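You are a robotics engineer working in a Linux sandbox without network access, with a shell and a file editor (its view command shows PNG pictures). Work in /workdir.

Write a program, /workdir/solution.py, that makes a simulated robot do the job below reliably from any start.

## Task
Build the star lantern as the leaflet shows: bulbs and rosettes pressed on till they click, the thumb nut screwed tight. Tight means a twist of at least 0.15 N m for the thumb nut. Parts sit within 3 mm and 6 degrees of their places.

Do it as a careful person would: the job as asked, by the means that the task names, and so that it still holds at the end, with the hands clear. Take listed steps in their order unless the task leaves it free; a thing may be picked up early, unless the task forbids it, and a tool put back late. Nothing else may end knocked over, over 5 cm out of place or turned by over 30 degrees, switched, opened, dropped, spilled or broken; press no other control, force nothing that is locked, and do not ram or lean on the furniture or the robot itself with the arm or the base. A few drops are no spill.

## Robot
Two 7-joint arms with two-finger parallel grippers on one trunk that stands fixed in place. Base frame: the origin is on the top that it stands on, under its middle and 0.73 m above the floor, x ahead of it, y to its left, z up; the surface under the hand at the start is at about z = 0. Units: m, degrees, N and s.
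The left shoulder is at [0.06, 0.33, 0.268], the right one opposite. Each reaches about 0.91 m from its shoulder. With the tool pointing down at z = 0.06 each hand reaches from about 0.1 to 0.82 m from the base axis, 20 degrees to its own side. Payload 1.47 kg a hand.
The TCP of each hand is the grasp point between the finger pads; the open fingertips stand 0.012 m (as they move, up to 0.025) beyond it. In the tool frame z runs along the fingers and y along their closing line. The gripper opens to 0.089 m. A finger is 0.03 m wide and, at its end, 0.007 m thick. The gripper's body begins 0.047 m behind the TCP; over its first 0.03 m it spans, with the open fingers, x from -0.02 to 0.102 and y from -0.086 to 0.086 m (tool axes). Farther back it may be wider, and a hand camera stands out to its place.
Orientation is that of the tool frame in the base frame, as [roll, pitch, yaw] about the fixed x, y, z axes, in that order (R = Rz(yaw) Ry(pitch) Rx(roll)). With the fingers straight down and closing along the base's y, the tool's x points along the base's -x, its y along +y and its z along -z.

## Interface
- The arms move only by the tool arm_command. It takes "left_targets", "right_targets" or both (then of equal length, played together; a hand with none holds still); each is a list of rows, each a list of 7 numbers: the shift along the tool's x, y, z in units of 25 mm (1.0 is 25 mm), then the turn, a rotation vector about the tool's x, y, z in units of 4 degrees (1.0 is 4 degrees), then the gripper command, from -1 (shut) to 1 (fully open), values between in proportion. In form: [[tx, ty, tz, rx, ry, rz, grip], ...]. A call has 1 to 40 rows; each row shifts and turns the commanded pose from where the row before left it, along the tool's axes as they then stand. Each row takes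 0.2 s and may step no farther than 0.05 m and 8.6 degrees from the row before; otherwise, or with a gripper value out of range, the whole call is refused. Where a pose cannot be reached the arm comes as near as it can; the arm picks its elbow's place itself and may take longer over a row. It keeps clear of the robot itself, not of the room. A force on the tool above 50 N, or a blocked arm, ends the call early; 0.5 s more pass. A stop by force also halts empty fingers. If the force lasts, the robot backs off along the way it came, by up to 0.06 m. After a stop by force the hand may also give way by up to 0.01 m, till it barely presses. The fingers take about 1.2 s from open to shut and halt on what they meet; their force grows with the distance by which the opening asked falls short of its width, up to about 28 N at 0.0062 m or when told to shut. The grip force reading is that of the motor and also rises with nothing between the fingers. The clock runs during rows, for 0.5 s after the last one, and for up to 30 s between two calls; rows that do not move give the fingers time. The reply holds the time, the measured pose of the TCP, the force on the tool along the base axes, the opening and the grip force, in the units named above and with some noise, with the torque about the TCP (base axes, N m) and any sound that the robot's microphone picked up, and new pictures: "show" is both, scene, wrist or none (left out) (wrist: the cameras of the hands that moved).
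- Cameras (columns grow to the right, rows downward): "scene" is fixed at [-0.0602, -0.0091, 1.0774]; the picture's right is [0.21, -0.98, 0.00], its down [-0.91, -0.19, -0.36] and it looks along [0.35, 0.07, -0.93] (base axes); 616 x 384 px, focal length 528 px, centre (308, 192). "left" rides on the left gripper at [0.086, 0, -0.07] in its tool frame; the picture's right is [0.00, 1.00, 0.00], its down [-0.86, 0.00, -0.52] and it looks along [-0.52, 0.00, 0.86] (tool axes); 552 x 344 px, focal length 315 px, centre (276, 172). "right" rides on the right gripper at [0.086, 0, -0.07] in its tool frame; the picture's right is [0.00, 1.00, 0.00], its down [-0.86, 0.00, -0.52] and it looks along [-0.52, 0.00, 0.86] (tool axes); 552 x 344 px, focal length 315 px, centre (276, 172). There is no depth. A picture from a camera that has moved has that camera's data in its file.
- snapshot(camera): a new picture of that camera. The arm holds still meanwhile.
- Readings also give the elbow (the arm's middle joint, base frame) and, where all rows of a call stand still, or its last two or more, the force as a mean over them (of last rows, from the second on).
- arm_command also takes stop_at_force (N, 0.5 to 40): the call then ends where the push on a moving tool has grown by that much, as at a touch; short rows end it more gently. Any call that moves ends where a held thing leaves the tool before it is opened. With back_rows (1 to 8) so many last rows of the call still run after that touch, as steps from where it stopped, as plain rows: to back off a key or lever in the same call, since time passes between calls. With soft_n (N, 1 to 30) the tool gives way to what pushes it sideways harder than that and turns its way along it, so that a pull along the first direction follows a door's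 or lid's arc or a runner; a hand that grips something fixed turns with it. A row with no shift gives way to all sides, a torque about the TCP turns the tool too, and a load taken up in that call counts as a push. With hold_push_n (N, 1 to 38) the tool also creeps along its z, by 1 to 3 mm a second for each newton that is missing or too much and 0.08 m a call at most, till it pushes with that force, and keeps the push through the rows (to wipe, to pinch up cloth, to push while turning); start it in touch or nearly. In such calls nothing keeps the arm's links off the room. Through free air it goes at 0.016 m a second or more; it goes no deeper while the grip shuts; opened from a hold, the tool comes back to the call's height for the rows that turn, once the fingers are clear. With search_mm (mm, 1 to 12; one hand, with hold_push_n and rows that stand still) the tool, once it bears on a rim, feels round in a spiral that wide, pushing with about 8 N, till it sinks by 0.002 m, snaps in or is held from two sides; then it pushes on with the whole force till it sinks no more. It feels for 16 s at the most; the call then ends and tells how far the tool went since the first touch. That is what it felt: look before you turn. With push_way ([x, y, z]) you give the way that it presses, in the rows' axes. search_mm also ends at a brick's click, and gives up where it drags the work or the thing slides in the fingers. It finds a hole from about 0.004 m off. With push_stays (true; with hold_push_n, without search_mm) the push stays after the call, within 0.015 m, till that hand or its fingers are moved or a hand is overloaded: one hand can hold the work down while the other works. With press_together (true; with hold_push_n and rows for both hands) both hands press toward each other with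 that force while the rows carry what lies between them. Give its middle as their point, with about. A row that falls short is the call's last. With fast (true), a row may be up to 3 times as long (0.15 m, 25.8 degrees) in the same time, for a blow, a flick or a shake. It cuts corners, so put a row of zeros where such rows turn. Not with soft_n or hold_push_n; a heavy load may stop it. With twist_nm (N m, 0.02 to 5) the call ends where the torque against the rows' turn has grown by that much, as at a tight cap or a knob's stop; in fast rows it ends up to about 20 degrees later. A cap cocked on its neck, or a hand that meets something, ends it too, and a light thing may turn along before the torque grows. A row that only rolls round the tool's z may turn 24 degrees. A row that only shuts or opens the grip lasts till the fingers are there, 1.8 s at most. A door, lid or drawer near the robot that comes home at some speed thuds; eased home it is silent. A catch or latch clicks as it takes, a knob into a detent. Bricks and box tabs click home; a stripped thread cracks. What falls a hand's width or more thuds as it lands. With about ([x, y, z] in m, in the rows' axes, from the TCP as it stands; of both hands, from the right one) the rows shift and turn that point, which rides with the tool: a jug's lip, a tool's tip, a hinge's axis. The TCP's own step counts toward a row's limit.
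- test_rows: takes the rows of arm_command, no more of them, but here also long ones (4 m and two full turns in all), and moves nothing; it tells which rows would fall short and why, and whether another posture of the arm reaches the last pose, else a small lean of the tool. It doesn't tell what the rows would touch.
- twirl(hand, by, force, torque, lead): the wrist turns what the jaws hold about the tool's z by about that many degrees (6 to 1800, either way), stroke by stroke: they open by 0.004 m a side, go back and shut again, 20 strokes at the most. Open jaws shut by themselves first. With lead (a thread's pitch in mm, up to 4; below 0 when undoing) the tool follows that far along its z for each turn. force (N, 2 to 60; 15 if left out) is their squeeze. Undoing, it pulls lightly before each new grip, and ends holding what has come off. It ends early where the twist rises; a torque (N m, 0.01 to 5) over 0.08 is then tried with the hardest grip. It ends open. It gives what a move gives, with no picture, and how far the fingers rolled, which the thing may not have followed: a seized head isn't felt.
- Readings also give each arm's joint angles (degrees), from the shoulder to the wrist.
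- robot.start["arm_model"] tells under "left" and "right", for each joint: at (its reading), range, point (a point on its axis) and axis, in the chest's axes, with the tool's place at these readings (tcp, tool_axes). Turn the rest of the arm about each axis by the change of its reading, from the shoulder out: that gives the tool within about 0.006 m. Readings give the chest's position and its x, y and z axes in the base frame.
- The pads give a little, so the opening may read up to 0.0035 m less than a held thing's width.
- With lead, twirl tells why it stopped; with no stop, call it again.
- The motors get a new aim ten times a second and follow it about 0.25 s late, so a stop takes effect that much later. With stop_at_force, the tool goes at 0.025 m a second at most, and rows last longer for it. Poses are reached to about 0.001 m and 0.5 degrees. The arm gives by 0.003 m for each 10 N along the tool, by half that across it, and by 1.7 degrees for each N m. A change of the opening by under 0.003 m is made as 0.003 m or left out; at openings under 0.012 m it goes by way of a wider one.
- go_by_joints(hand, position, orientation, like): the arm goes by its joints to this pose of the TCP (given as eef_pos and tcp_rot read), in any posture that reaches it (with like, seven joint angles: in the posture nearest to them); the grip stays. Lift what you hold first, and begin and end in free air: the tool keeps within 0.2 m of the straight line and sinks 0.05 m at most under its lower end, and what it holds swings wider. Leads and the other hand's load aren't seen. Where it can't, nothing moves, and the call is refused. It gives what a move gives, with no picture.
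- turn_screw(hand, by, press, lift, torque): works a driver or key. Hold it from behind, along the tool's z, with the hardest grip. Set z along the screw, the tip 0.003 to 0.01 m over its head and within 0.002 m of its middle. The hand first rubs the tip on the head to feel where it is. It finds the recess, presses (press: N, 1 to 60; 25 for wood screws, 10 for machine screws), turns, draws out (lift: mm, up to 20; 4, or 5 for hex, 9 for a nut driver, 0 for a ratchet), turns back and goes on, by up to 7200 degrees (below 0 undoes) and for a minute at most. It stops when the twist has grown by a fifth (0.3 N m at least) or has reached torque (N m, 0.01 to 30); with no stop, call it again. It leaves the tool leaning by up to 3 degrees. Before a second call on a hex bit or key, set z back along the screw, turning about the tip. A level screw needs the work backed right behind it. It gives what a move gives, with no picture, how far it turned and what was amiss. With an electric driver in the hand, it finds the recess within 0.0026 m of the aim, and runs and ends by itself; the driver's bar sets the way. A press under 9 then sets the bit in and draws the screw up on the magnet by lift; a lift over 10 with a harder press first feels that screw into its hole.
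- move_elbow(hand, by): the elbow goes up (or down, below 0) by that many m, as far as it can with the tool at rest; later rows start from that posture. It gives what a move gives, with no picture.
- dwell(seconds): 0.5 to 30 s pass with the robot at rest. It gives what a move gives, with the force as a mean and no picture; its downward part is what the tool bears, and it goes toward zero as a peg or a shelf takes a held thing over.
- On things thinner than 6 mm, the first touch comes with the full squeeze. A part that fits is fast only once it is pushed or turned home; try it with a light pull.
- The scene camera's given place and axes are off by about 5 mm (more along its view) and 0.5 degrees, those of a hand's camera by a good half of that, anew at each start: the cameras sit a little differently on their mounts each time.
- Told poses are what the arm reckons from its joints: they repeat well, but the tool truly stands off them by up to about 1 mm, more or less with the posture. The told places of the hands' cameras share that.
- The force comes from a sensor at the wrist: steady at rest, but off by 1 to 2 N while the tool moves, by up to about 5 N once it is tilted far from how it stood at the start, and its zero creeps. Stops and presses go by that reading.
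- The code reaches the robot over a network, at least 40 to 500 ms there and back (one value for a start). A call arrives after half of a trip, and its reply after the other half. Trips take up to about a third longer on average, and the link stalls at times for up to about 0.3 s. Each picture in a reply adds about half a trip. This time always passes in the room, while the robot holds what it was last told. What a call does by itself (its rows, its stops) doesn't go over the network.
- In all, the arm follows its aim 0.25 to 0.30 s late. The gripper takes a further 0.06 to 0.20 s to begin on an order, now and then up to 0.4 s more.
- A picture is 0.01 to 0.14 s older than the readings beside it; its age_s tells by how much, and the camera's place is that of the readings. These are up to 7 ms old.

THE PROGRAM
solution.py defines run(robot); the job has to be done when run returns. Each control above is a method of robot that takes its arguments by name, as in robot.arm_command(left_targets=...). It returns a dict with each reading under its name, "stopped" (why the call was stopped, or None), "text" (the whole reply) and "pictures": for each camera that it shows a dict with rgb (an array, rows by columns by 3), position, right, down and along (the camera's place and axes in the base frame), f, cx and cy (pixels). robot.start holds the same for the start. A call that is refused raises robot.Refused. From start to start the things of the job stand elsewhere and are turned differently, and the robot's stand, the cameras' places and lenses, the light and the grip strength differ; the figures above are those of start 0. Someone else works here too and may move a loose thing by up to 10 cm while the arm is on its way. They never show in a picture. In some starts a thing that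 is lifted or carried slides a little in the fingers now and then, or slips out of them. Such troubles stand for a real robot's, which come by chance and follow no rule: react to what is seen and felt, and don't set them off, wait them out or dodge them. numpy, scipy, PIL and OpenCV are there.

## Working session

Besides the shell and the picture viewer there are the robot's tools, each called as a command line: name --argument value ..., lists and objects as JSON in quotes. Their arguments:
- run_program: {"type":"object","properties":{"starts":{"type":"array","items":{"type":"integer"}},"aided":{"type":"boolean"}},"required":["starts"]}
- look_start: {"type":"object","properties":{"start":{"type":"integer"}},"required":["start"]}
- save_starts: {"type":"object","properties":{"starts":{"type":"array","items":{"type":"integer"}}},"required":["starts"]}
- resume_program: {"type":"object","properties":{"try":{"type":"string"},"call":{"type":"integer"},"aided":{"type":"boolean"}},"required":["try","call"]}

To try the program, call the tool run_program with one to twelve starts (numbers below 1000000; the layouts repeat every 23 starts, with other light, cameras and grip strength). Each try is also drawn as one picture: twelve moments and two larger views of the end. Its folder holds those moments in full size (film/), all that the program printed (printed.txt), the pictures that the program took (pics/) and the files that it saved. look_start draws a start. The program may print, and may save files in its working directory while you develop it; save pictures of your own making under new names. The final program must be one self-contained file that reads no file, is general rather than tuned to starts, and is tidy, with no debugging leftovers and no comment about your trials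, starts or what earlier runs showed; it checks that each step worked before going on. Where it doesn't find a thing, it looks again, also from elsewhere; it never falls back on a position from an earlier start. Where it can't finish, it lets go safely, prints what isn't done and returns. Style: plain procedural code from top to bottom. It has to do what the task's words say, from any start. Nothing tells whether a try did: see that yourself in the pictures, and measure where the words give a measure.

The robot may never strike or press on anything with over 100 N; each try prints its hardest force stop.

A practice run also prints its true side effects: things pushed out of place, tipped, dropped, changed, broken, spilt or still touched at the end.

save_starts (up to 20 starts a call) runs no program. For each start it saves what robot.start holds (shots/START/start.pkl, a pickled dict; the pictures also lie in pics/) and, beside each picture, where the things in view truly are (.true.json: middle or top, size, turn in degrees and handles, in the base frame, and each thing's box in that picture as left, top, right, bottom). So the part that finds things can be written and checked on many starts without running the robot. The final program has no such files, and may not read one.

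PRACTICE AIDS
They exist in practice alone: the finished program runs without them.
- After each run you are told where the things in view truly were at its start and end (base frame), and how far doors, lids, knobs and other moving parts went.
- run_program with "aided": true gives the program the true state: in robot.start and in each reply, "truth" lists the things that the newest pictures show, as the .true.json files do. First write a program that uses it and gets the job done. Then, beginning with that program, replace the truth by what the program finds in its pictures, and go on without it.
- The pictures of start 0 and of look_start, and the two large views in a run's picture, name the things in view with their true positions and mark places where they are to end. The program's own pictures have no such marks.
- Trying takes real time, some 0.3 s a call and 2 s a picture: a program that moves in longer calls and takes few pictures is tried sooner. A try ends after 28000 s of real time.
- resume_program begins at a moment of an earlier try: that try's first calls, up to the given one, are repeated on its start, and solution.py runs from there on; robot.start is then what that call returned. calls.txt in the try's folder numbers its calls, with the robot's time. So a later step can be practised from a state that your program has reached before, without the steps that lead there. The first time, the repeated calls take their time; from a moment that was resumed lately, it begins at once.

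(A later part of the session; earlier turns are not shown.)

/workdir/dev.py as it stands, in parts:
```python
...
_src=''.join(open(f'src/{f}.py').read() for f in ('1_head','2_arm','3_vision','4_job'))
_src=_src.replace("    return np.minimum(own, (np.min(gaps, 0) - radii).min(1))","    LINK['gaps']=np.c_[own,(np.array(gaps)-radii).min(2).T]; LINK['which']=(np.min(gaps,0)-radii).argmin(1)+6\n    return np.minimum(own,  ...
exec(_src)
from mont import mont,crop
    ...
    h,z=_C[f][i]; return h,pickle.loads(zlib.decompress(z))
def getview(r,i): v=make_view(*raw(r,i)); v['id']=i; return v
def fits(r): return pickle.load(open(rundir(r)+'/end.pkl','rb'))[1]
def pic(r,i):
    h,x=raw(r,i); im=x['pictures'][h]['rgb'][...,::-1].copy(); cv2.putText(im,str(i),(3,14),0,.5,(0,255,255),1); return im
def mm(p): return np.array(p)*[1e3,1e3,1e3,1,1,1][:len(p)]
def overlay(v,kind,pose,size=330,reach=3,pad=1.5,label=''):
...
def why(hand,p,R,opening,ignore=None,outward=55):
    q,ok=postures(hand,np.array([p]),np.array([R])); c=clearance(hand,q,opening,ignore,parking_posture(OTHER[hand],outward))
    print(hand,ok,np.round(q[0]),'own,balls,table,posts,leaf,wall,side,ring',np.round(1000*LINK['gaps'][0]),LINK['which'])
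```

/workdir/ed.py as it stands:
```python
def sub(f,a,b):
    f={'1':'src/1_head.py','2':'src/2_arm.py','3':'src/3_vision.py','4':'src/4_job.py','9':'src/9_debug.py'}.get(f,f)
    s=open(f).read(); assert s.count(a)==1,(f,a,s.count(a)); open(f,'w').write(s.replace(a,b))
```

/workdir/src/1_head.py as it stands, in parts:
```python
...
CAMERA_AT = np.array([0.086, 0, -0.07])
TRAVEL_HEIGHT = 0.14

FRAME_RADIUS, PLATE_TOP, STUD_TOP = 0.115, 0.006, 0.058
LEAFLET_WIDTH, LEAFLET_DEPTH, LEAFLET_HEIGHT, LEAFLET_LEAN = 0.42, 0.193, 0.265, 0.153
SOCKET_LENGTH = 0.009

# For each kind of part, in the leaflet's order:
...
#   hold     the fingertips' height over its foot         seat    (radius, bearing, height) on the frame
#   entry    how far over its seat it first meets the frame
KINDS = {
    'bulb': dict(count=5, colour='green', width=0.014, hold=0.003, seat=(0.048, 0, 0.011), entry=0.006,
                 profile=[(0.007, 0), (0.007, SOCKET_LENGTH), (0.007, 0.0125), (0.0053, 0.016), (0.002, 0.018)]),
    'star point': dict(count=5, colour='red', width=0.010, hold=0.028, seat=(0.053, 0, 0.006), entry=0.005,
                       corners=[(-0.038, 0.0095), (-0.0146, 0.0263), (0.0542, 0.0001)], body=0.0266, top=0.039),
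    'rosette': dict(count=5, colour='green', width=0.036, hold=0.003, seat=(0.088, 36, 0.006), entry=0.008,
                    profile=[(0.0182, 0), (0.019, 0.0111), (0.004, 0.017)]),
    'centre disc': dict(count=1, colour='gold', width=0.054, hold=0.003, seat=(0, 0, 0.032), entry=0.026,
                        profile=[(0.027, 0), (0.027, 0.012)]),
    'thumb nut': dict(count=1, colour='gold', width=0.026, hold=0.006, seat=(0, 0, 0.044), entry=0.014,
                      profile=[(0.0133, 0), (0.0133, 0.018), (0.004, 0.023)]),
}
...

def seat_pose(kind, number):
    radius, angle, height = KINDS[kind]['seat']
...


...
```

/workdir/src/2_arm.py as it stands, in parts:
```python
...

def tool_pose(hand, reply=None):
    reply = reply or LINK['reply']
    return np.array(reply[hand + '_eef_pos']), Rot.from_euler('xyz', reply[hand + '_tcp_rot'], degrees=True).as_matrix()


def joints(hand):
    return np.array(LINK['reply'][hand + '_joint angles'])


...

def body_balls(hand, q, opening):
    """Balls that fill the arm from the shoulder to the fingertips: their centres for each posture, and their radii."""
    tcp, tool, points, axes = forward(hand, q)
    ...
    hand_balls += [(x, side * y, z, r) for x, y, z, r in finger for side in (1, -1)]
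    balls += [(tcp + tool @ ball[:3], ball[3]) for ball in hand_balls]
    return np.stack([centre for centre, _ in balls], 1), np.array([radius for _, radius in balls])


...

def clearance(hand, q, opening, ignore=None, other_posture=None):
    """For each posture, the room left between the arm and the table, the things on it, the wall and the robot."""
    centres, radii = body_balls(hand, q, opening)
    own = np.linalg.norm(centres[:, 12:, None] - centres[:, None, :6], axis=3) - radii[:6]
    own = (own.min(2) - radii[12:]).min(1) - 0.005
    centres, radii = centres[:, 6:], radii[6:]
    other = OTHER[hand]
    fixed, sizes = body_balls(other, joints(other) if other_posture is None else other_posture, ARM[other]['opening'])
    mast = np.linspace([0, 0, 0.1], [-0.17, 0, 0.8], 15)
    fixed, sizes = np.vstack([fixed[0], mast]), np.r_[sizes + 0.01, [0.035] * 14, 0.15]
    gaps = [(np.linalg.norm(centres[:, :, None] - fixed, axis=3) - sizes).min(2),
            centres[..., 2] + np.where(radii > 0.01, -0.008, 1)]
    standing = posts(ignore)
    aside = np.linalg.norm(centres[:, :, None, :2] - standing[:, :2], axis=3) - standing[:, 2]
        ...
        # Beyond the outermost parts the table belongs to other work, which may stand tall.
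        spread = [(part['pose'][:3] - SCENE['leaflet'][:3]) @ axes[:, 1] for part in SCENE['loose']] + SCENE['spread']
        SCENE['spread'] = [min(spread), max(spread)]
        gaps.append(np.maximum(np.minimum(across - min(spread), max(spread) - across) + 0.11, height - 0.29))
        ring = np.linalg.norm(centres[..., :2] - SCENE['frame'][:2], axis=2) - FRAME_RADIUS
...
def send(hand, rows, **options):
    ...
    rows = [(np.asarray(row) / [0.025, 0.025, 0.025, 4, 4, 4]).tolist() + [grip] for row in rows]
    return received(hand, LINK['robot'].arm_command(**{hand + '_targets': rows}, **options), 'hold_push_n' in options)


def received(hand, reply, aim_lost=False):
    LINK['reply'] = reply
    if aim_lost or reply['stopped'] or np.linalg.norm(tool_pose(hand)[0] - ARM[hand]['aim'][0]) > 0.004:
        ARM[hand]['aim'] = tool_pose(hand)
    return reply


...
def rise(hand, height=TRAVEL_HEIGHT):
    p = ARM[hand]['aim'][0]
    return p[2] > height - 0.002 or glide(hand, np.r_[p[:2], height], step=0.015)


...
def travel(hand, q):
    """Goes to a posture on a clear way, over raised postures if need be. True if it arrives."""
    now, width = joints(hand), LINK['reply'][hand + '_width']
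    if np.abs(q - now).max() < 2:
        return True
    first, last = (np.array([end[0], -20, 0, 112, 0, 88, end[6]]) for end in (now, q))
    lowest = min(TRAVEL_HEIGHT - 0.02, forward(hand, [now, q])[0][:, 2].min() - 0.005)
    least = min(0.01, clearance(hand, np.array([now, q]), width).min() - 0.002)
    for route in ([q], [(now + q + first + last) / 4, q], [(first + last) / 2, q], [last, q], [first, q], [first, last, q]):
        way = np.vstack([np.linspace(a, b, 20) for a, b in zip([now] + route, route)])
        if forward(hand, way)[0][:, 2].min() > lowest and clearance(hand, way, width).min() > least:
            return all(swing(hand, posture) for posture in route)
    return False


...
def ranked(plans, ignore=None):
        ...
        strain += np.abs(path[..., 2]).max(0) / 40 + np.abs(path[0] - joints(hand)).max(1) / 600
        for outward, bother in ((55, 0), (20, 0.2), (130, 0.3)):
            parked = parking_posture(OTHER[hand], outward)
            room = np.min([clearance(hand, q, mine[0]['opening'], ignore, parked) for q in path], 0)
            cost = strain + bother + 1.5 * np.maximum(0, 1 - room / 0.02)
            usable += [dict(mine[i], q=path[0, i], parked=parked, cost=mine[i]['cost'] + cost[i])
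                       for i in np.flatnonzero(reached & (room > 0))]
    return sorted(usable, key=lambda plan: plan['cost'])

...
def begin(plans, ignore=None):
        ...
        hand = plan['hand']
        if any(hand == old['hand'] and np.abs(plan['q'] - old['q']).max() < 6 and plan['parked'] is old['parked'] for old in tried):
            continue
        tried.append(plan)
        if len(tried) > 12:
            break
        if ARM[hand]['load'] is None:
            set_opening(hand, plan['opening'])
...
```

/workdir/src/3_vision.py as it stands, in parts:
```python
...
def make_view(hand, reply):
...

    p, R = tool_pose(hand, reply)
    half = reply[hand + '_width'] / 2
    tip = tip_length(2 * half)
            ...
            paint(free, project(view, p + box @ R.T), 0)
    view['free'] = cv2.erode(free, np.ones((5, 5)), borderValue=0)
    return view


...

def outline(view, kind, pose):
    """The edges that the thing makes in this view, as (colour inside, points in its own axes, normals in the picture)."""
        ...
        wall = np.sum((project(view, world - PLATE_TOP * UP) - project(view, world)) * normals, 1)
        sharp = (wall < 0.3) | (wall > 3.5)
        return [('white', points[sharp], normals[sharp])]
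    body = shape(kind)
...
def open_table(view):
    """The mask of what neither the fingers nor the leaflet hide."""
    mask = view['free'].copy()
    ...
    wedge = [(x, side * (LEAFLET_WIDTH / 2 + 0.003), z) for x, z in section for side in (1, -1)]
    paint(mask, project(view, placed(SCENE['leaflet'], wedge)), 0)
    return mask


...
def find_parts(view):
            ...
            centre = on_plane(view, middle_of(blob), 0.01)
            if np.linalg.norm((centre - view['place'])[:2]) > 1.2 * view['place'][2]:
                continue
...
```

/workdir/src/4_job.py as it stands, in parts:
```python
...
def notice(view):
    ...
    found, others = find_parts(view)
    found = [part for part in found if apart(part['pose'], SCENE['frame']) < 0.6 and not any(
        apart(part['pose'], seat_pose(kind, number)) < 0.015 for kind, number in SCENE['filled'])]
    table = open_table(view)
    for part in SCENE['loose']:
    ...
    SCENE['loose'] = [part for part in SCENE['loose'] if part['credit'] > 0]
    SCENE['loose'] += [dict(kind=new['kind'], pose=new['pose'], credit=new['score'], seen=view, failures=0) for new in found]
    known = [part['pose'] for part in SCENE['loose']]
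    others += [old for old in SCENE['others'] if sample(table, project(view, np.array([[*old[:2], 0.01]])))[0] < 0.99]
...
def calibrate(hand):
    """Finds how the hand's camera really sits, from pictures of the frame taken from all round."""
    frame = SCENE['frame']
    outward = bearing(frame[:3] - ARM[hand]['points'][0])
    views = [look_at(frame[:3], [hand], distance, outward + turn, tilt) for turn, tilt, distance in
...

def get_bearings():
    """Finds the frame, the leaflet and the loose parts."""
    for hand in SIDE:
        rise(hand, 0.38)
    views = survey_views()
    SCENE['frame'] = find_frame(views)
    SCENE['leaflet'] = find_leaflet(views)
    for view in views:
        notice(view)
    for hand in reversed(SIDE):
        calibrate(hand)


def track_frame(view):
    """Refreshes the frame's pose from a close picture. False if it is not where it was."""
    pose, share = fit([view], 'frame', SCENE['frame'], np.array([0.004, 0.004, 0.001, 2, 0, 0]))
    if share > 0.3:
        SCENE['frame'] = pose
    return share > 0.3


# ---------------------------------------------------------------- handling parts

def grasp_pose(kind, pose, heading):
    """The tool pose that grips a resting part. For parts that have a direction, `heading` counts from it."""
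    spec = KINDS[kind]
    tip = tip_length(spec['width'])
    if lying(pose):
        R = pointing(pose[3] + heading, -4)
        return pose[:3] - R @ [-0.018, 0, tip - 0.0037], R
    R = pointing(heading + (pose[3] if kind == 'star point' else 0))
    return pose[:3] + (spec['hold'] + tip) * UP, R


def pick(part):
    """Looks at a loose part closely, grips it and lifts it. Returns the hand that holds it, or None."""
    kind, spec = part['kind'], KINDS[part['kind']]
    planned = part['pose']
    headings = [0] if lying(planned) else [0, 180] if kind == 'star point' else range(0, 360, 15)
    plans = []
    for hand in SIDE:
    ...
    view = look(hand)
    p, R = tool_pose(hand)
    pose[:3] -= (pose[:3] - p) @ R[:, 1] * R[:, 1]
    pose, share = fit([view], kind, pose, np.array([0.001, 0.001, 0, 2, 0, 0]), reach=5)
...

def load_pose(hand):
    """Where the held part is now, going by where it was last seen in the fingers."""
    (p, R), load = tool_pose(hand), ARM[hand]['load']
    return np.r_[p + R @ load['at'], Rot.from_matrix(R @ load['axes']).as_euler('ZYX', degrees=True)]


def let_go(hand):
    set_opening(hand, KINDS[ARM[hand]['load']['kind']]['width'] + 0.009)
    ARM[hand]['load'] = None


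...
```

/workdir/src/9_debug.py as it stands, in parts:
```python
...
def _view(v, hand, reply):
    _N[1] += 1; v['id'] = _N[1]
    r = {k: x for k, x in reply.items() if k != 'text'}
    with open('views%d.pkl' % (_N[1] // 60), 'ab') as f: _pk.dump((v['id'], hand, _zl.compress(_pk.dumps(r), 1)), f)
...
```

View /workdir/v/a.png

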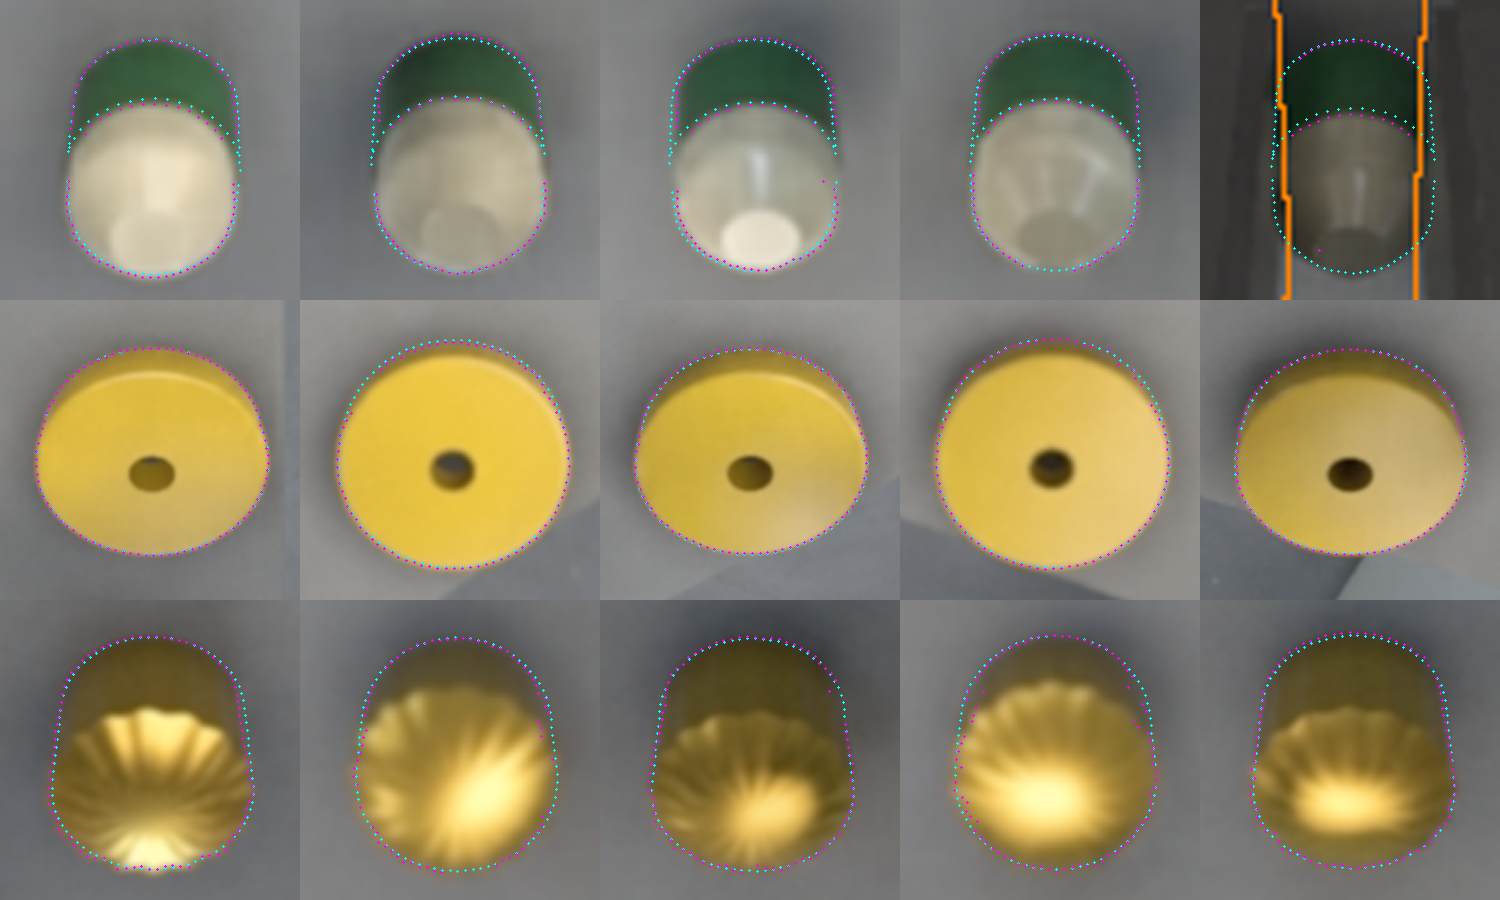

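```bash
cd /workdir && python3 - <<'E'
from ed import sub
sub('1','(0.007, 0.0125), (0.0053, 0.016), (0.002, 0.018)]','(0.0066, 0.0132), (0.0051, 0.0157), (0.0025, 0.0178)]')
sub('1','profile=[(0.027, 0), (0.027, 0.012)]','profile=[(0.027, 0), (0.027, 0.0107), (0.025, 0.012)]')
sub('1','profile=[(0.0133, 0), (0.0133, 0.018), (0.004, 0.023)]','profile=[(0.0136, 0), (0.0134, 0.018), (0.004, 0.023)]')
sub('1',"SOCKET_LENGTH = 0.009\n","SOCKET_LENGTH, BULB_LENGTH, FIN_LENGTH = 0.009, 0.018, 0.024\n")
sub('1',"TRAVEL_HEIGHT = 0.14\n","FINGER_WIDTH = 0.03\nTRAVEL_HEIGHT = 0.14\nTAKING_PLAY, LEAVING_PLAY = 0.011, 0.007  # how much wider than a part the jaws open\n")
sub('2','''def body_balls(hand, q, opening):
    """Balls that fill the arm from the shoulder to the fingertips: their centres for each posture, and their radii."""''','''def body_balls(hand, q, opening, laden=False):
    """Balls that fill the arm from the shoulder to the fingertips: their centres for each posture, and their radii."""''')
sub('2','''    balls += [(tcp + tool''','''    hand_balls += [(x, 0, 0.035, 0.02) for x in (-0.04, 0, 0.04) if laden]
    balls += [(tcp + tool''')
sub('2','''        spec = KINDS[kind]
        return [(*placed(pose, [x, 0, 0])[:2], radius, pose[2] + top) for x, radius, top in
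                ((-0.014, 0.026, spec['body']), (0.015, 0.015, spec['body']), (0.043, 0.01, spec['body']), (0, 0.011, spec['top']))]
''','''        body = [(x, 0.0205 - 0.36 * x, KINDS[kind]['body']) for x in (-0.014, 0.002, 0.016, 0.028, 0.038, 0.046, 0.052)]
        fin = [(x, 0.006, KINDS[kind]['top']) for x in (-0.007, 0, 0.007)]
        return [(*placed(pose, [x, 0, 0])[:2], radius, pose[2] + top) for x, radius, top in body + fin]
''')
sub('2','''def clearance(hand, q, opening, ignore=None, other_posture=None):
    """For each posture, the room left between the arm and the table, the things on it, the wall and the robot."""
    centres, radii = body_balls(hand, q, opening)
    own = np.linalg.norm(centres[:, 12:, None] - centres[:, None, :6], axis=3) - radii[:6]
    own = (own.min(2) - radii[12:]).min(1) - 0.005
    centres, radii = centres[:, 6:], radii[6:]
    other = OTHER[hand]
    fixed, sizes = body_balls(other, joints(other) if other_posture is None else other_posture, ARM[other]['opening'])
    mast = np.linspace([0, 0, 0.1], [-0.17, 0, 0.8], 15)
    fixed, sizes = np.vstack([fixed[0], mast]), np.r_[sizes + 0.01, [0.035] * 14, 0.15]
    gaps = [(np.linalg.norm(centres[:, :, None] - fixed, axis=3) - sizes).min(2),
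            centres[..., 2] + np.where(radii > 0.01, -0.008, 1)]
''','''def room_to_robot(hand, balls, other_posture):
    """For each posture, the room between the arm and its own shoulder, the other arm and the camera mast."""
    centres, radii = balls
    own = np.linalg.norm(centres[:, 12:, None] - centres[:, None, :6], axis=3) - radii[:6] - radii[12:, None] - 0.005
    fixed, sizes = body_balls(OTHER[hand], other_posture, ARM[OTHER[hand]]['opening'])
    mast = np.linspace([0, 0, 0.1], [-0.17, 0, 0.8], 15)
    fixed, sizes = np.vstack([fixed[0], mast]), np.r_[sizes + 0.01, [0.035] * 14, 0.15]
    rest = np.linalg.norm(centres[:, 6:, None] - fixed, axis=3) - sizes - radii[6:, None]
    return np.minimum(own.min((1, 2)), rest.min((1, 2)))


def room_to_things(balls, ignore=None):
    """For each posture, the room between the arm and the table, the things on it and the wall."""
    centres, radii = balls[0][:, 6:], balls[1][6:]
    gaps = [centres[..., 2] + np.where(radii > 0.01, -0.008, 1)]
''')
sub('2','''    return np.minimum(own, (np.min(gaps, 0) - radii).min(1))
''','''    return (np.min(gaps, 0) - radii).min(1)
''')
sub('2','''    now, width = joints(hand), LINK['reply'][hand + '_width']
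    if np.abs(q - now).max() < 2:
        return True
    first, last = (np.array([end[0], -20, 0, 112, 0, 88, end[6]]) for end in (now, q))
    lowest = min(TRAVEL_HEIGHT - 0.02, forward(hand, [now, q])[0][:, 2].min() - 0.005)
    least = min(0.01, clearance(hand, np.array([now, q]), width).min() - 0.002)
    for route in ([q], [(now + q + first + last) / 4, q], [(first + last) / 2, q], [last, q], [first, q], [first, last, q]):
        way = np.vstack([np.linspace(a, b, 20) for a, b in zip([now] + route, route)])
        if forward(hand, way)[0][:, 2].min() > lowest and clearance(hand, way, width).min() > least:
            return all(swing(hand, posture) for posture in route)
    return False
''','''    now = joints(hand)
    if np.abs(q - now).max() < 2:
        return True
    first, last = (np.array([end[0], -20, 0, 112, 0, 88, end[6]]) for end in (now, q))
    arches = [[(now + q) / 2 * (1 - lift) + (first + last) / 2 * lift, q] for lift in (0.25, 0.5, 1)]
    for route in ([q], *arches, [last, q], [first, q], [first, last, q]):
        way = np.vstack([np.linspace(a, b, 20) for a, b in zip([now] + route, route)])
        balls = body_balls(hand, way, LINK['reply'][hand + '_width'], ARM[hand]['load'] is not None)
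        room = np.minimum(room_to_things(balls), room_to_robot(hand, balls, joints(OTHER[hand])))
        height = forward(hand, way)[0][:, 2]
        if height.min() > min(TRAVEL_HEIGHT - 0.01, *height[[0, -1]]) - 0.005 and room.min() > min(0.012, *room[[0, -1]]) - 0.002:
            return all(swing(hand, posture) for posture in route)
    return False
''')
sub('2','''    for hand in SIDE:
        mine = [plan for plan in plans if plan['hand'] == hand]
        if not mine:
            continue
''','''    for hand, opening in sorted({(plan['hand'], plan['opening']) for plan in plans}):
        mine = [plan for plan in plans if (plan['hand'], plan['opening']) == (hand, opening)]
''')
sub('2','''        for outward, bother in ((55, 0), (20, 0.2), (130, 0.3)):
            parked = parking_posture(OTHER[hand], outward)
            room = np.min([clearance(hand, q, mine[0]['opening'], ignore, parked) for q in path], 0)
            cost = strain + bother + 1.5 * np.maximum(0, 1 - room / 0.02)
            usable += [dict(mine[i], q=path[0, i], parked=parked, cost=mine[i]['cost'] + cost[i])
                       for i in np.flatnonzero(reached & (room > 0))]
''','''        balls = body_balls(hand, path.reshape(-1, 7), opening)
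        parkings = [parking_posture(OTHER[hand], outward) for outward in (55, 20, 130)]
        rooms = [room_to_things(balls, ignore)] + [room_to_robot(hand, balls, parked) for parked in parkings]
        rooms = np.reshape(rooms, (len(rooms), len(path), -1)).min(1)
        crowding = np.where(rooms > 0, 1.5 * np.maximum(0, 1 - rooms / 0.02) + np.maximum(0, 1 - rooms / 0.004), np.inf)
        bother = crowding[1:] + [[0], [0.2], [0.3]]
        cost = strain + crowding[0] + bother.min(0)
        usable += [dict(mine[i], q=path[0, i], parked=parkings[bother[:, i].argmin()], cost=mine[i]['cost'] + cost[i])
                   for i in np.flatnonzero(reached & np.isfinite(cost))]
''')
sub('2','''        if any(hand == old['hand'] and np.abs(plan['q'] - old['q']).max() < 6 and plan['parked'] is old['parked'] for old in tried):
            continue
        tried.append(plan)
        if len(tried) > 12:
            break
''','''        if len(tried) > 15 or any(hand == old['hand'] and np.abs(plan['q'] - old['q']).max() < 20 for old in tried):
            continue
        tried.append(plan)
''')
sub('2','''    return received(hand, LINK['robot'].arm_command(**{hand + '_targets': rows}, **options), 'hold_push_n' in options)


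def received(hand, reply, aim_lost=False):
    LINK['reply'] = reply
    if aim_lost or reply['stopped'] or np.linalg.norm(tool_pose(hand)[0] - ARM[hand]['aim'][0]) > 0.004:
''','''    return received(hand, LINK['robot'].arm_command(**{hand + '_targets': rows}, **options), 'hold_push_n' in options)


def received(hand, reply, aim_lost=False):
    LINK['reply'] = reply
    LINK['clicks'] += any(line.startswith('heard') and ('snap' in line or 'click' in line) for line in reply['text'].split('\\n'))
    if aim_lost or reply['stopped'] or np.linalg.norm(tool_pose(hand)[0] - ARM[hand]['aim'][0]) > 0.004:
''')
sub('3','''        sharp = (wall < 0.3) | (wall > 3.5)
''','''        sharp = ((wall < 0.3) | (wall > 3.5)) & (sample(covered(view, pose), project(view, world)) == 0)
''')
sub('3','''def outline(view, kind, pose):''','''def covered(view, frame):
    """The mask of what the held part and the parts on the frame hide, with a margin."""
    mask = np.zeros_like(view['free'])
    for kind, pose in [(kind, seat_pose(kind, number, frame)) for kind, number in SCENE['filled']] + view['held']:
        paint(mask, project(view, placed(pose, shape(kind))), 1)
    return cv2.dilate(mask, np.ones((7, 7)))


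def outline(view, kind, pose):''')
sub('3','''    view['free'] = cv2.erode(free, np.ones((5, 5)), borderValue=0)
''','''    view['free'] = cv2.erode(free, np.ones((5, 5)), borderValue=0)
    view['held'] = [(ARM[hand]['load']['kind'], load_pose(hand))] if ARM[hand]['load'] else []
''')
sub('3','''    p, R = tool_pose(hand, reply)
''','''    p, R = tool_pose(hand)
''')
sub('3',"> 1.2 * view['place'][2]:","> view['place'][2] + 0.11:")
sub('3','''    paint(mask, project(view, placed(SCENE['leaflet'], wedge)), 0)
    return mask
''','''    paint(mask, project(view, placed(SCENE['leaflet'], wedge)), 0)
    return mask * (1 - covered(view, SCENE['frame']))
''')
sub('3','"""The mask of what neither the fingers nor the leaflet hide."""','"""The mask of where loose parts can be seen."""')
sub('2','''def tool_pose(hand, reply=None):
    reply = reply or LINK['reply']
''','''def tool_pose(hand):
    reply = LINK['reply']
''')
sub('2','''def joints(hand):''','''def load_pose(hand):
    """Where the held part is now, going by where it sat in the fingers when they took it."""
    (p, R), load = tool_pose(hand), ARM[hand]['load']
    axes = R @ load['axes']
    if axes[2, 2] > 0.99:
        return np.r_[p + R @ load['at'], Rot.from_matrix(axes).as_euler('ZYX', degrees=True)]
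    return np.r_[p + R @ load['at'], bearing(axes[:, 1]) - 90, np.degrees(np.arctan2(-axes[2, 0], axes[2, 2])), 0]


def joints(hand):''')
sub('1','''def seat_pose(kind, number):''','''def seat_pose(kind, number, frame=None):''')
sub('1','''    frame = SCENE['frame']
    return np.array([*placed(frame''','''    frame = SCENE['frame'] if frame is None else frame
    return np.array([*placed(frame''')
s=open('src/4_job.py').read()
s=s[:s.index('def get_bearings():')]+'''def get_bearings():
    """Finds the frame, the leaflet and the loose parts."""
    for hand in SIDE:
        rise(hand, 0.38)
    views = []
    for shift in (0, 1, -1):
        views += survey_views(shift)
        SCENE['frame'] = find_frame(views)
        SCENE['leaflet'] = None if SCENE['frame'] is None else find_leaflet(views)
        if SCENE['leaflet'] is not None:
            break
    else:
        raise RuntimeError('the frame and its leaflet are not to be seen')
    for hand in reversed(SIDE):
        calibrate(hand)
    for view in views:
        notice(view)


def search(kind):
    """Looks over the whole table, from new places each time, until a loose part of this kind shows."""
    for shift in (0, 1, -1, 2):
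        if not loose(kind):
            for view in survey_views(shift):
                notice(view)
    if not loose(kind):
        raise RuntimeError('a %s is not to be found' % kind)


def track_frame(view):
    """Refreshes the frame's pose from a close picture. False if it is not where it was."""
    pose, share = fit([view], 'frame', SCENE['frame'], np.array([0.004, 0.004, 0.0002, 2, 0, 0]))
    if share > 0.5:
        SCENE['frame'] = pose
    return share > 0.5


def refind_frame(hands):
    """Finds the frame again after it has been moved."""
    old = SCENE['frame']
    for heading in (None, 0, 120, -120):
        view = look_at(old[:3], hands, 0.42, heading, 25)
        pose = view and find_frame([view])
        if pose is not None:
            pose[3] = old[3] + wrap(5 * (pose[3] - old[3])) / 5
            SCENE['frame'] = pose
            notice(view)
            return
    raise RuntimeError('the frame is not to be found')


# ---------------------------------------------------------------- choosing how to hold and where to put

def has_direction(kind, pose):
    return kind == 'star point' or lying(pose)


def grasp_plan(hand, kind, pose, heading, tilt, cost=0):
    """A plan to grip a resting part. Where the part has a direction, `heading` counts from that."""
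    spec, own = KINDS[kind], has_direction(kind, pose)
    width = spec['width'] if not own or heading % 180 == 0 else BULB_LENGTH if kind == 'bulb' else FIN_LENGTH
    side, tip = heading + own * pose[3], tip_length(width)
    stands_up = lying(pose) and heading == tilt == 0
    if stands_up:  # the socket juts out beside the pads, so that it can be set on the table
        R = pointing(side, -4)
        p = pose[:3] - R @ [-0.018, 0, tip - 0.0034]
    else:  # the more the fingers lean, the nearer to their lower corner they hold the part
        R, lower = pointing(side, tilt), -np.sign(tilt) * FINGER_WIDTH / 2
        foot = placed(pose, [spec['width'] / 2, 0, BULB_LENGTH / 2]) if lying(pose) else pose[:3]
        p = foot + spec['hold'] * UP + lower * (1 - abs(tilt) / 45) ** 2 * toward(side) - R @ [lower, 0, tip]
    near = p + 0.027 * UP
    far = near + R[:, 2] * (TRAVEL_HEIGHT - near[2]) / R[2, 2]
    return dict(hand=hand, width=width, opening=width + TAKING_PLAY, cost=cost, heading=heading, tilt=tilt, pose=pose,
                stands_up=stands_up, poses=[(far, R), (near, R), (p, R)])


def seat_plans(hand, kind, heading, at):
    """Plans that take a part, held at `at` in the tool's axes, to the free seats."""
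    plans = []
    for number in free_seats(kind):
        seat = seat_pose(kind, number)
        for side in [heading] if kind == 'star point' else range(0, 360, 9):
            R = pointing(seat[3] + side)
            p = seat[:3] - R @ at
            plans.append(dict(hand=hand, opening=KINDS[kind]['width'] + LEAVING_PLAY, cost=0, number=number, side=side,
                              heading=heading, poses=[(np.r_[p[:2], TRAVEL_HEIGHT], R), (p, R)]))
    return plans


def direct_holds(kind, pose):
    """The hands and headings with which an upright grip gets the part on with the job."""
    if lying(pose):
        return [(hand, 0) for hand in SIDE]
    at = (KINDS[kind]['hold'] + tip_length(KINDS[kind]['width'])) * UP
    headings = (0, 180) if kind == 'star point' else (0,)
    plans = ranked([plan for hand in SIDE for heading in headings for plan in seat_plans(hand, kind, heading, at)])
    turns = (0,) if kind == 'star point' else range(0, 360, 15)
    return sorted({(plan['hand'], plan['heading'] + turn) for plan in plans for turn in turns})


def free_spots(kind):
    """Bare places of the table among the kit's things, well spread, the roomiest first."""
    x, y = np.mgrid[0.12:0.6:0.015, -0.4:0.41:0.015]
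    spots = np.stack([x.ravel(), y.ravel(), 0 * x.ravel()], 1)
    standing = np.vstack([posts(), [*SCENE['frame'][:2], FRAME_RADIUS, 0], [*placed(SCENE['frame'], [0.121, 0, 0])[:2], 0.012, 0]])
    room = (np.linalg.norm(spots[:, None, :2] - standing[:, :2], axis=2) - standing[:, 2]).min(1)
    room = np.minimum(room, (SCENE['leaflet'][:3] - spots) @ toward(SCENE['leaflet'][3]))
    table = hull(SCENE['table'])
    size, chosen = np.linalg.norm(shape(kind)[:, :2], axis=1).max(), []
    for i in np.argsort(-room):
        on_table = cv2.pointPolygonTest(table, tuple(spots[i, :2]), True) > 0.01
        if on_table and room[i] > max(0.03, size + 0.005) and all(apart(spots[i], spot) > 0.04 for spot in chosen):
            chosen.append(spots[i])
    return chosen[:16]


# ---------------------------------------------------------------- handling parts

def pick(part):
    """Looks at a loose part closely, grips it and lifts it. Returns the hand that holds it, or None."""
    kind, planned = part['kind'], part['pose']
    direct = direct_holds(kind, planned)
    plan = begin([grasp_plan(hand, kind, planned, heading, tilt, abs(tilt) / 20 + 2 * part['failed'].count((hand, heading // 45, tilt))
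                             + (0 if tilt == 0 and (hand, heading) in direct else 2.5))
                  for hand in SIDE for heading in range(0, 360, 90 if has_direction(kind, planned) else 15)
                  for tilt in (0, 20, -20, 35, -35)], part)
    if plan is None:
        part['failed'].append(None)
        return None
    hand, heading, tilt = plan['hand'], plan['heading'], plan['tilt']
    part['failed'].append((hand, heading // 45, tilt))
    views = [look(hand)]
    notice(views[0])
    if part['seen'] is not views[0]:
        forget(part)
        wider = look_at(planned[:3], [hand], 0.36, tilt=25)
        if wider:
            notice(wider)
        return None
    doubt = np.array([0.005, 0.005, 0.0002, 15, 0, 0])
    part['pose'] = fit(views, kind, part['pose'], doubt, reach=5)[0]
    plan = grasp_plan(hand, kind, part['pose'], heading, tilt)
    if lying(part['pose']) != lying(planned) or not ranked([plan], part):
        return None
    way_back = plan['poses'][1::-1]
    if glide(hand, *plan['poses'][1]):
        views.append(look(hand))
        pose, share = fit(views, kind, part['pose'], doubt, reach=5)
        plan = grasp_plan(hand, kind, pose, heading, tilt)
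        if share > 0.5 and grip(hand, kind, plan):
            forget(part)
    for p, R in way_back:
        glide(hand, p, R, step=0.015)
    return hand if holding(hand) else None


def grip(hand, kind, plan):
    """Goes down the last stretch and shuts the jaws. True if they hold the part."""
    p, R = plan['poses'][-1]
    glide(hand, p, R, step=0.004, stop_at_force=4)
    if np.linalg.norm(tool_pose(hand)[0] - p) > 0.002:
        return False
    if LINK['reply']['stopped']:
        glide(hand, tool_pose(hand)[0] + 0.002 * UP)
    width = set_opening(hand, 0)
    if abs(width - plan['width']) > 0.003:
        set_opening(hand, plan['opening'])
        return False
    (p, R), pose = tool_pose(hand), plan['pose']
    middle = BULB_LENGTH / 2 * turned(*pose[3:])[:, 2] @ R[:, 1]
    at = (pose[:3] - p) @ R * [1, 0, 1] - [0, middle, 0]  # the jaws have centred it
    ARM[hand]['load'] = dict(plan, kind=kind, width=width, at=at, axes=R.T @ turned(*pose[3:]))
    return True


def holding(hand):
    """Whether the part is still between the jaws."""
    load = ARM[hand]['load']
    if load and LINK['reply'][hand + '_width'] < 0.005:
        ARM[hand]['load'] = None
    return ARM[hand]['load'] is not None


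def has_slid(view):
    """Whether the held part shows elsewhere in the picture than where it was gripped."""
    kind, expected = view['held'][0]
    pose, share = fit([view], kind, expected, np.array([0.002, 0.002, 0, 2, 0, 0]), reach=5)
    return share < 0.35 or apart(pose, expected) > 0.0013


def let_go(hand):
    set_opening(hand, ARM[hand]['load']['width'] + LEAVING_PLAY)
    ARM[hand]['load'] = None


def set_down(hand):
    """Sets the held part on the table where a better grip can take it on. A bulb is tipped up to stand on its socket."""
    load = ARM[hand]['load']
    kind, base = load['kind'], load['at']
    height, pitch, tilts = 0, 0, [load['tilt']]
    if lying(load['pose']):
        base = base + KINDS[kind]['width'] / 2 * load['axes'][:, 0]
        height, pitch, tilts = (0, 0, [68, 60]) if load['stands_up'] else (KINDS[kind]['width'] / 2, 90, tilts)
    rests = [np.r_[spot[:2], height, yaw, pitch, 0] for spot in free_spots(kind) for yaw in range(0, 360, 30)]
    own, direct = has_direction(kind, rests[0]), direct_holds(kind, rests[0])
    onward = ranked([grasp_plan(taker, kind, rest, heading, 0) for rest in rests for taker, heading in direct if own or heading == rest[3]])
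    ease = {tuple(plan['pose'][:3 + own]): plan['cost'] + 0.3 * (plan['hand'] != hand) for plan in reversed(onward)}
    plans = []
    for rest in rests:
        for tilt in tilts:
            R = pointing(rest[3] + load['heading'], tilt)
            p = (rest[:3] * [1, 1, 0] + load['stands_up'] * KINDS[kind]['width'] / 2 * toward(rest[3])) - R @ base
            plans.append(dict(hand=hand, opening=load['width'] + LEAVING_PLAY, rest=rest,
                              cost=ease.get(tuple(rest[:3 + own]), 8) + (tilts[0] - tilt) / 12,
                              poses=[(np.r_[p[:2], TRAVEL_HEIGHT], R), (p, R)]))
    plan = begin(plans)
    if not holding(hand):
        return
    if plan is None:
        raise RuntimeError('there is no room to set down a %s' % kind)
    p, R = plan['poses'][-1]
    glide(hand, p + 0.012 * UP, R, step=0.02)
    glide(hand, p - 0.003 * UP, R, step=0.001, stop_at_force=2)
    let_go(hand)
    rise(hand)
    SCENE['loose'].append(dict(kind=kind, pose=plan['rest'], credit=3, seen=None, failed=[]))


def bring_over_seat(hand):
    """Carries the held part to just above a free seat and lines it up by sight. Returns the seat's number or None."""
    load = ARM[hand]['load']
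    kind = load['kind']
    for _ in range(4):
        plan = begin(seat_plans(hand, kind, load['heading'], load['at']))
        if plan is None or not holding(hand):
            return None
        for gap in (0.006, 0.002):
            view = look(hand)
            if has_slid(view):
                rise(hand)
                return None
            if not track_frame(view):
                break
            seat = seat_pose(kind, plan['number'])
            R = pointing(seat[3] + plan['side'])
            p = seat[:3] + (KINDS[kind]['entry'] + gap) * UP - R @ load['at']
            glide(hand, p, R, step=0.015)
        else:
            settle(hand, p)
            return plan['number']
        rise(hand)
        refind_frame([hand])
    return None


def short_of_seat(hand, number):
    return load_pose(hand)[2] - seat_pose(ARM[hand]['load']['kind'], number)[2]


def press(hand, force, seconds):
    """Pushes straight on, giving way to the sides."""
    send(hand, np.zeros((5 * seconds, 6)), hold_push_n=force, soft_n=2)


def press_home(hand, number, clicks):
    """Presses the held part till it clicks; if the grip cannot do it, the shut fingertips press on its top."""
    kind = ARM[hand]['load']['kind']
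    for force in (20, 38):
        if LINK['clicks'] == clicks:
            press(hand, force, 3)
    let_go(hand)
    if LINK['clicks'] == clicks:
        top = seat_pose(kind, number)[:3] + (shape(kind)[:, 2].max() + tip_length(0)) * UP
        rise(hand, top[2] + 0.03)
        set_opening(hand, 0)
        glide(hand, top - 0.002 * UP, step=0.003, stop_at_force=3)
        press(hand, 38, 4)
    return LINK['clicks'] > clicks


def tighten(hand):
    for _ in range(2):
        received(hand, LINK['robot'].twirl(hand=hand, by=720, force=15, torque=0.05, lead=1.25), True)
    ARM[hand]['load'] = None
    return True


def put_on(hand):
    """Mounts the held part. Where that fails it is set down, to be taken afresh."""
    kind, clicks = ARM[hand]['load']['kind'], LINK['clicks']
    spec = KINDS[kind]
    number = bring_over_seat(hand)
    if number is not None:
        glide(hand, ARM[hand]['aim'][0] - (spec['entry'] + 0.005) * UP, step=0.001, stop_at_force=3)
        if short_of_seat(hand, number) > spec['engaged']:
            send(hand, np.zeros((10, 6)), hold_push_n=9, search_mm=3)
    if number is None or short_of_seat(hand, number) > spec['engaged']:
        rise(hand)
        if holding(hand):
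            set_down(hand)
        return
    if kind in ('bulb', 'rosette'):
        done = press_home(hand, number, clicks)
    elif kind == 'thumb nut':
        done = tighten(hand)
    else:
        let_go(hand)
    rise(hand)
    SCENE['filled'].append((kind, number))
    view = look(hand)
    track_frame(view)
    fit([view], kind, seat_pose(kind, number), np.array([0.001, 0.001, 0, 2, 0, 0]), reach=5)


def build():
    get_bearings()
    for kind in KINDS:
        for _ in range(10 + 6 * KINDS[kind]['count']):
            if not free_seats(kind):
                break
            search(kind)
            hand = pick(min(loose(kind), key=lambda part: (len(part['failed']), lying(part['pose']), -part['credit'])))
            if hand and (lying(ARM[hand]['load']['pose']) or ARM[hand]['load']['tilt']):
                set_down(hand)
            elif hand:
                put_on(hand)
        if free_seats(kind):
            raise RuntimeError('a %s will not go on' % kind)


def run(robot):
    start = robot.start
    LINK.update(robot=robot, reply=start, clicks=0)
    SCENE.update(frame=None, leaflet=None, loose=[], others=[], filled=[], table=[(0.06, 0.33), (0.06, -0.33)])
    for hand in SIDE:
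        model, chest = start['arm_model'][hand], np.array(start['chest position'])
        ARM[hand] = {'at': np.array(model['at']), 'range': np.array(model['range']), 'points': model['point'] + chest,
                     'axes': np.array(model['axis']), 'tcp': model['tcp'] + chest, 'tool axes': np.array(model['tool_axes']).T,
                     'aim': tool_pose(hand), 'opening': FULL_OPENING, 'camera fix': np.zeros(6), 'load': None}
    build()
    for hand in SIDE:
        travel(hand, parking_posture(hand, 55))
'''
open('src/4_job.py','w').write(s)
sub('4','''    found = [part for part in found if apart(part['pose'], SCENE['frame']) < 0.6 and not any(
        apart(part['pose'], seat_pose(kind, number)) < 0.015 for kind, number in SCENE['filled'])]
''','''    found = [part for part in found if apart(part['pose'], SCENE['frame']) < 0.6]
''')
sub('4','seen=view, failures=0) for new in found]\n','''seen=view, failed=[]) for new in found]
    SCENE['table'] += [tuple(part['pose'][:2]) for part in SCENE['loose'] if part['credit'] > 1 and part['seen'] is view]
    SCENE['table'] = [tuple(corner) for corner in hull(SCENE['table'] + [SCENE['leaflet'][:2]])]
''')
sub('2','''        spread = [(part['pose'][:3] - SCENE['leaflet'][:3]) @ axes[:, 1] for part in SCENE['loose']] + SCENE['spread']
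        SCENE['spread'] = [min(spread), max(spread)]
''','''        spread = ([part['pose'][:2] for part in SCENE['loose']] + SCENE['table'] - SCENE['leaflet'][:2]) @ axes[:2, 1]
''')
sub('1','''#   entry    how far over its seat it first meets the frame
''','''#   entry    how far over its seat it may first touch     engaged how near its seat it comes once it has found it
''')
sub('1',"entry=0.006,","entry=0.006, engaged=0.0035,")
sub('1',"entry=0.005,","entry=0.027, engaged=0.002,")
sub('1',"entry=0.008,","entry=0.008, engaged=0.005,")
sub('1',"entry=0.026,","entry=0.026, engaged=0.002,")
sub('1',"entry=0.014,","entry=0.014, engaged=0.013,")
sub('2','''    p = ARM[hand]['aim'][0]
    return p[2] > height - 0.002 or glide(hand, np.r_[p[:2], height], step=0.015)
''','''    """Goes straight up. After a push this takes a second move, as the first one only makes up for the arm's give."""
    for _ in range(2):
        p = ARM[hand]['aim'][0]
        if p[2] < height - 0.005:
            glide(hand, np.r_[p[:2], height], step=0.015)
            ARM[hand]['aim'] = tool_pose(hand)
''')
sub('dev.py','''_src=_src.replace("    return np.minimum(own, (np.min(gaps, 0) - radii).min(1))","    LINK['gaps']=np.c_[own,(np.array(gaps)-radii).min(2).T]; LINK['which']=(np.min(gaps,0)-radii).argmin(1)+6\\n    return np.minimum(own, (np.min(gaps, 0) - radii).min(1))")''','''_src=_src.replace("    return (np.min(gaps, 0) - radii).min(1)","    LINK['gaps']=(np.array(gaps)-radii).min(2).T; LINK['which']=(np.min(gaps,0)-radii).argmin(1)+6\\n    return (np.min(gaps, 0) - radii).min(1)")''')
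sub('dev.py','''c=clearance(hand,q,opening,ignore,parking_posture(OTHER[hand],outward))
    print(hand,ok,np.round(q[0]),'own,balls,table,posts,leaf,wall,side,ring',''','''b=body_balls(hand,q,opening); room_to_things(b,ignore)
    print(hand,ok,np.round(q[0]),'robot',[round(1000*room_to_robot(hand,b,parking_posture(OTHER[hand],o))[0]) for o in (55,20,130)],'table,posts,leaf,wall,side,ring',''')
sub('dev.py','''def getview(r,i): v=make_view(*raw(r,i)); v['id']=i; return v''','''def getview(r,i):
    h,x=raw(r,i); LINK['reply']=x
    if '_st' in x: ARM[h]['load'],SCENE['filled'],fr=x['_st']; SCENE['frame']=SCENE['frame'] if fr is None else fr
    else: ARM[h]['load']=None
    v=make_view(h,x); v['id']=i; return v''')
sub('9',"""if k != 'text'}\n""","""if k != 'text'}; r['_st'] = ARM[hand]['load'], list(SCENE['filled']), SCENE['frame']\n""")
sub('9',"""'inspect', 'search', 'refind_frame'""","""'inspect', 'survey_views', 'refind_frame'""")
sub('9',"""_run = run\n""","""_wrap('short_of_seat', after=lambda r, *a: _log('   short %.1f' % (1000 * r)))\n_run = run\n""")
sub('9',"""[(p['hand'][0], round(float(p['cost']), 2)) for p in r[:1]]""","""[(p['hand'][0], round(float(p['cost']), 2), p.get('heading'), p.get('tilt')) for p in r[:1]]""")
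E
cat > t14.py <<'E'
from dev import *
state('006_start0',117)
for h in SIDE: ARM[h]['load']=None; ARM[h]['opening']=.02
N={'plug-in bulb':'bulb'}
def layout(s):
    T={}
    for c in ('scene','left','right'):
        for t in json.load(open(f'shots/{s}/pics/000_{c}.true.json'))['things']: T[(t['name'],tuple(t['centre']))]=t
    SCENE.update(loose=[],others=[],filled=[],table=[(0.06,0.33),(0.06,-0.33)])
    for t in T.values():
        k=N.get(t['name'],t['name']); c=np.r_[t['centre'][:2],0]
        if k=='lantern frame':
            y=t['yaw']+90; SCENE['frame']=np.r_[c-.009*toward(y),y,0,0]; SCENE['leaflet']=np.r_[c+.135*toward(y),y,0,0]
        elif k in KINDS:
            p=np.r_[c,0,0,0]
            if k=='bulb': p=np.r_[c-.009*toward(t['yaw'])+.007*UP,t['yaw'],90,0]
            if k=='star point': p=np.r_[c-.008*toward(t['yaw']),t['yaw'],0,0]
            SCENE['loose'].append(dict(kind=k,pose=p,credit=2,seen=None,failed=[])); SCENE['table'].append(tuple(p[:2]))
def options(part):
    kind,planned=part['kind'],part['pose']; direct=direct_holds(kind,planned)
    return ranked([grasp_plan(hand, kind, planned, heading, tilt, abs(tilt) / 20 + (0 if tilt == 0 and (hand, heading) in direct else 2.5))
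                  for hand in SIDE for heading in range(0, 360, 90 if has_direction(kind, planned) else 15) for tilt in (0, 20, -20, 35, -35)], part),direct
if __name__=='__main__':
  for s in map(int,sys.argv[1:]):
    layout(s); out=[]; t0=time.time()
    for kind in KINDS:
        for part in loose(kind):
            r,direct=options(part)
            if not r: out.append('NONE:%s%s'%(kind[:3],np.round(mm(part['pose'])[[0,1,3]]).astype(int).tolist()))
            elif r[0]['tilt'] or (r[0]['hand'],r[0]['heading']) not in direct: out.append('%s%s%d/%d:%.1f'%(kind[:1],r[0]['hand'][0].upper(),r[0]['heading'],r[0]['tilt'],r[0]['cost']))
            forget(part)
        at=(KINDS[kind]['hold']+.025)*UP
        for n in range(KINDS[kind]['count']):
            r=ranked([p for h in SIDE for hd in ((0,180) if kind=='star point' else (0,)) for p in seat_plans(h,kind,hd,at)])
            if not r: out.append('NOSEAT:'+kind[:3]); break
            SCENE['filled'].append((kind,r[0]['number']))
            if r[0]['cost']>2.2: out.append('seat-%s%.1f'%(kind[0],r[0]['cost']))
    print(s,np.round(mm(SCENE['frame'])[[0,1,3]]).astype(int).tolist(),' '.join(out),'%.0fs'%(time.time()-t0),flush=True)
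E
export OMP_NUM_THREADS=1; (python3 t14.py $(seq 0 11) > /tmp/a 2>&1 &  python3 t14.py $(seq 12 22) > /tmp/b 2>&1; wait); cat /tmp/a /tmp/b
```

```text
0 [341, 97, 6] bR270/-20:3.8 bR270/-20:3.7 bL90/0:2.7 sR180/-20:3.8 rR0/-20:3.9 12s
1 [273, 63, 266] bR180/-20:3.9 NONE:sta[293, -180, -167] NONE:sta[259, -284, 18] NONE:sta[376, -416, 16] NONE:sta[393, -181, 82] NONE:sta[566, -325, -152] rR330/-35:5.9 seat-r2.3 NONE:cen[227, -408, 0] 12s
2 [377, -13, 2] sL180/-20:4.0 12s
3 [292, -5, -88] NONE:sta[358, -418, -5] NONE:sta[279, -275, 2] NONE:sta[208, -420, -2] NONE:sta[403, -186, 7] NONE:sta[476, -292, 58] rR315/-20:3.8 NONE:cen[29, -222, 0] 12s
4 [339, -34, -1] sR270/-20:4.2 NONE:thu[529, -246, 0] 12s
5 [365, -15, 3] rR165/35:4.7 cL0/-35:6.0 12s
6 [347, 3, -1] sL180/-35:4.7 13s
7 [312, -75, 258] NONE:sta[470, -369, -4] NONE:sta[457, -281, -164] NONE:sta[193, -430, -35] NONE:sta[220, -312, 104] sL270/-35:4.5 rR300/-20:3.9 NONE:cen[328, -387, 0] seat-c2.2 tR60/-20:3.9 11s
8 [347, 84, 4] bL180/0:2.6 NONE:sta[617, -144, 72] rR285/-20:4.5 rR345/-20:3.7 cL30/-20:3.7 11s
9 [359, 39, 1] bL270/-35:5.9 bR180/0:2.7 sL180/-20:3.9 rR345/-20:3.7 cR0/-20:4.4 12s
10 [358, 20, -1] bL0/-20:4.1 NONE:bul[487, 171, 103] sL90/-20:3.9 rR330/-20:3.7 cL75/-20:5.3 11s
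11 [390, 18, 0] bL270/0:2.6 sL270/-20:3.7 rR315/-20:3.7 11s
12 [351, 74, -4] bR180/20:4.2 sL90/-20:3.7 rR0/-20:3.9 cL15/-35:6.0 11s
13 [346, -7, 5] sR0/-20:3.8 cR210/35:5.9 11s
14 [349, -73, -6] sR270/-20:3.9 rR330/-20:3.7 12s
15 [379, 4, -7] bL0/35:5.3 sL180/-20:3.7 rR300/-20:4.7 cL60/-20:4.3 11s
16 [377, 24, 5] bL180/20:5.8 sR270/0:2.6 rR0/-35:5.8 12s
17 [353, 28, 1] bL0/-20:4.4 sL90/-20:3.9 sR0/-20:3.8 rR300/-20:4.1 12s
18 [360, -53, -4] sL270/-20:3.7 sL0/-20:4.1 cL210/35:4.7 12s
19 [340, -23, -6] sL90/-20:3.7 cR255/35:6.1 12s
20 [352, 12, 7] bL180/-20:4.2 sR90/-20:4.1 sL270/20:3.8 rR330/-20:3.7 cR270/-20:4.1 12s
21 [367, -8, -6] bR270/-35:5.7 sR90/-20:4.1 sL180/-20:3.7 12s
22 [360, 65, 4] sL90/-20:3.7 sR90/-20:4.4 12s
```

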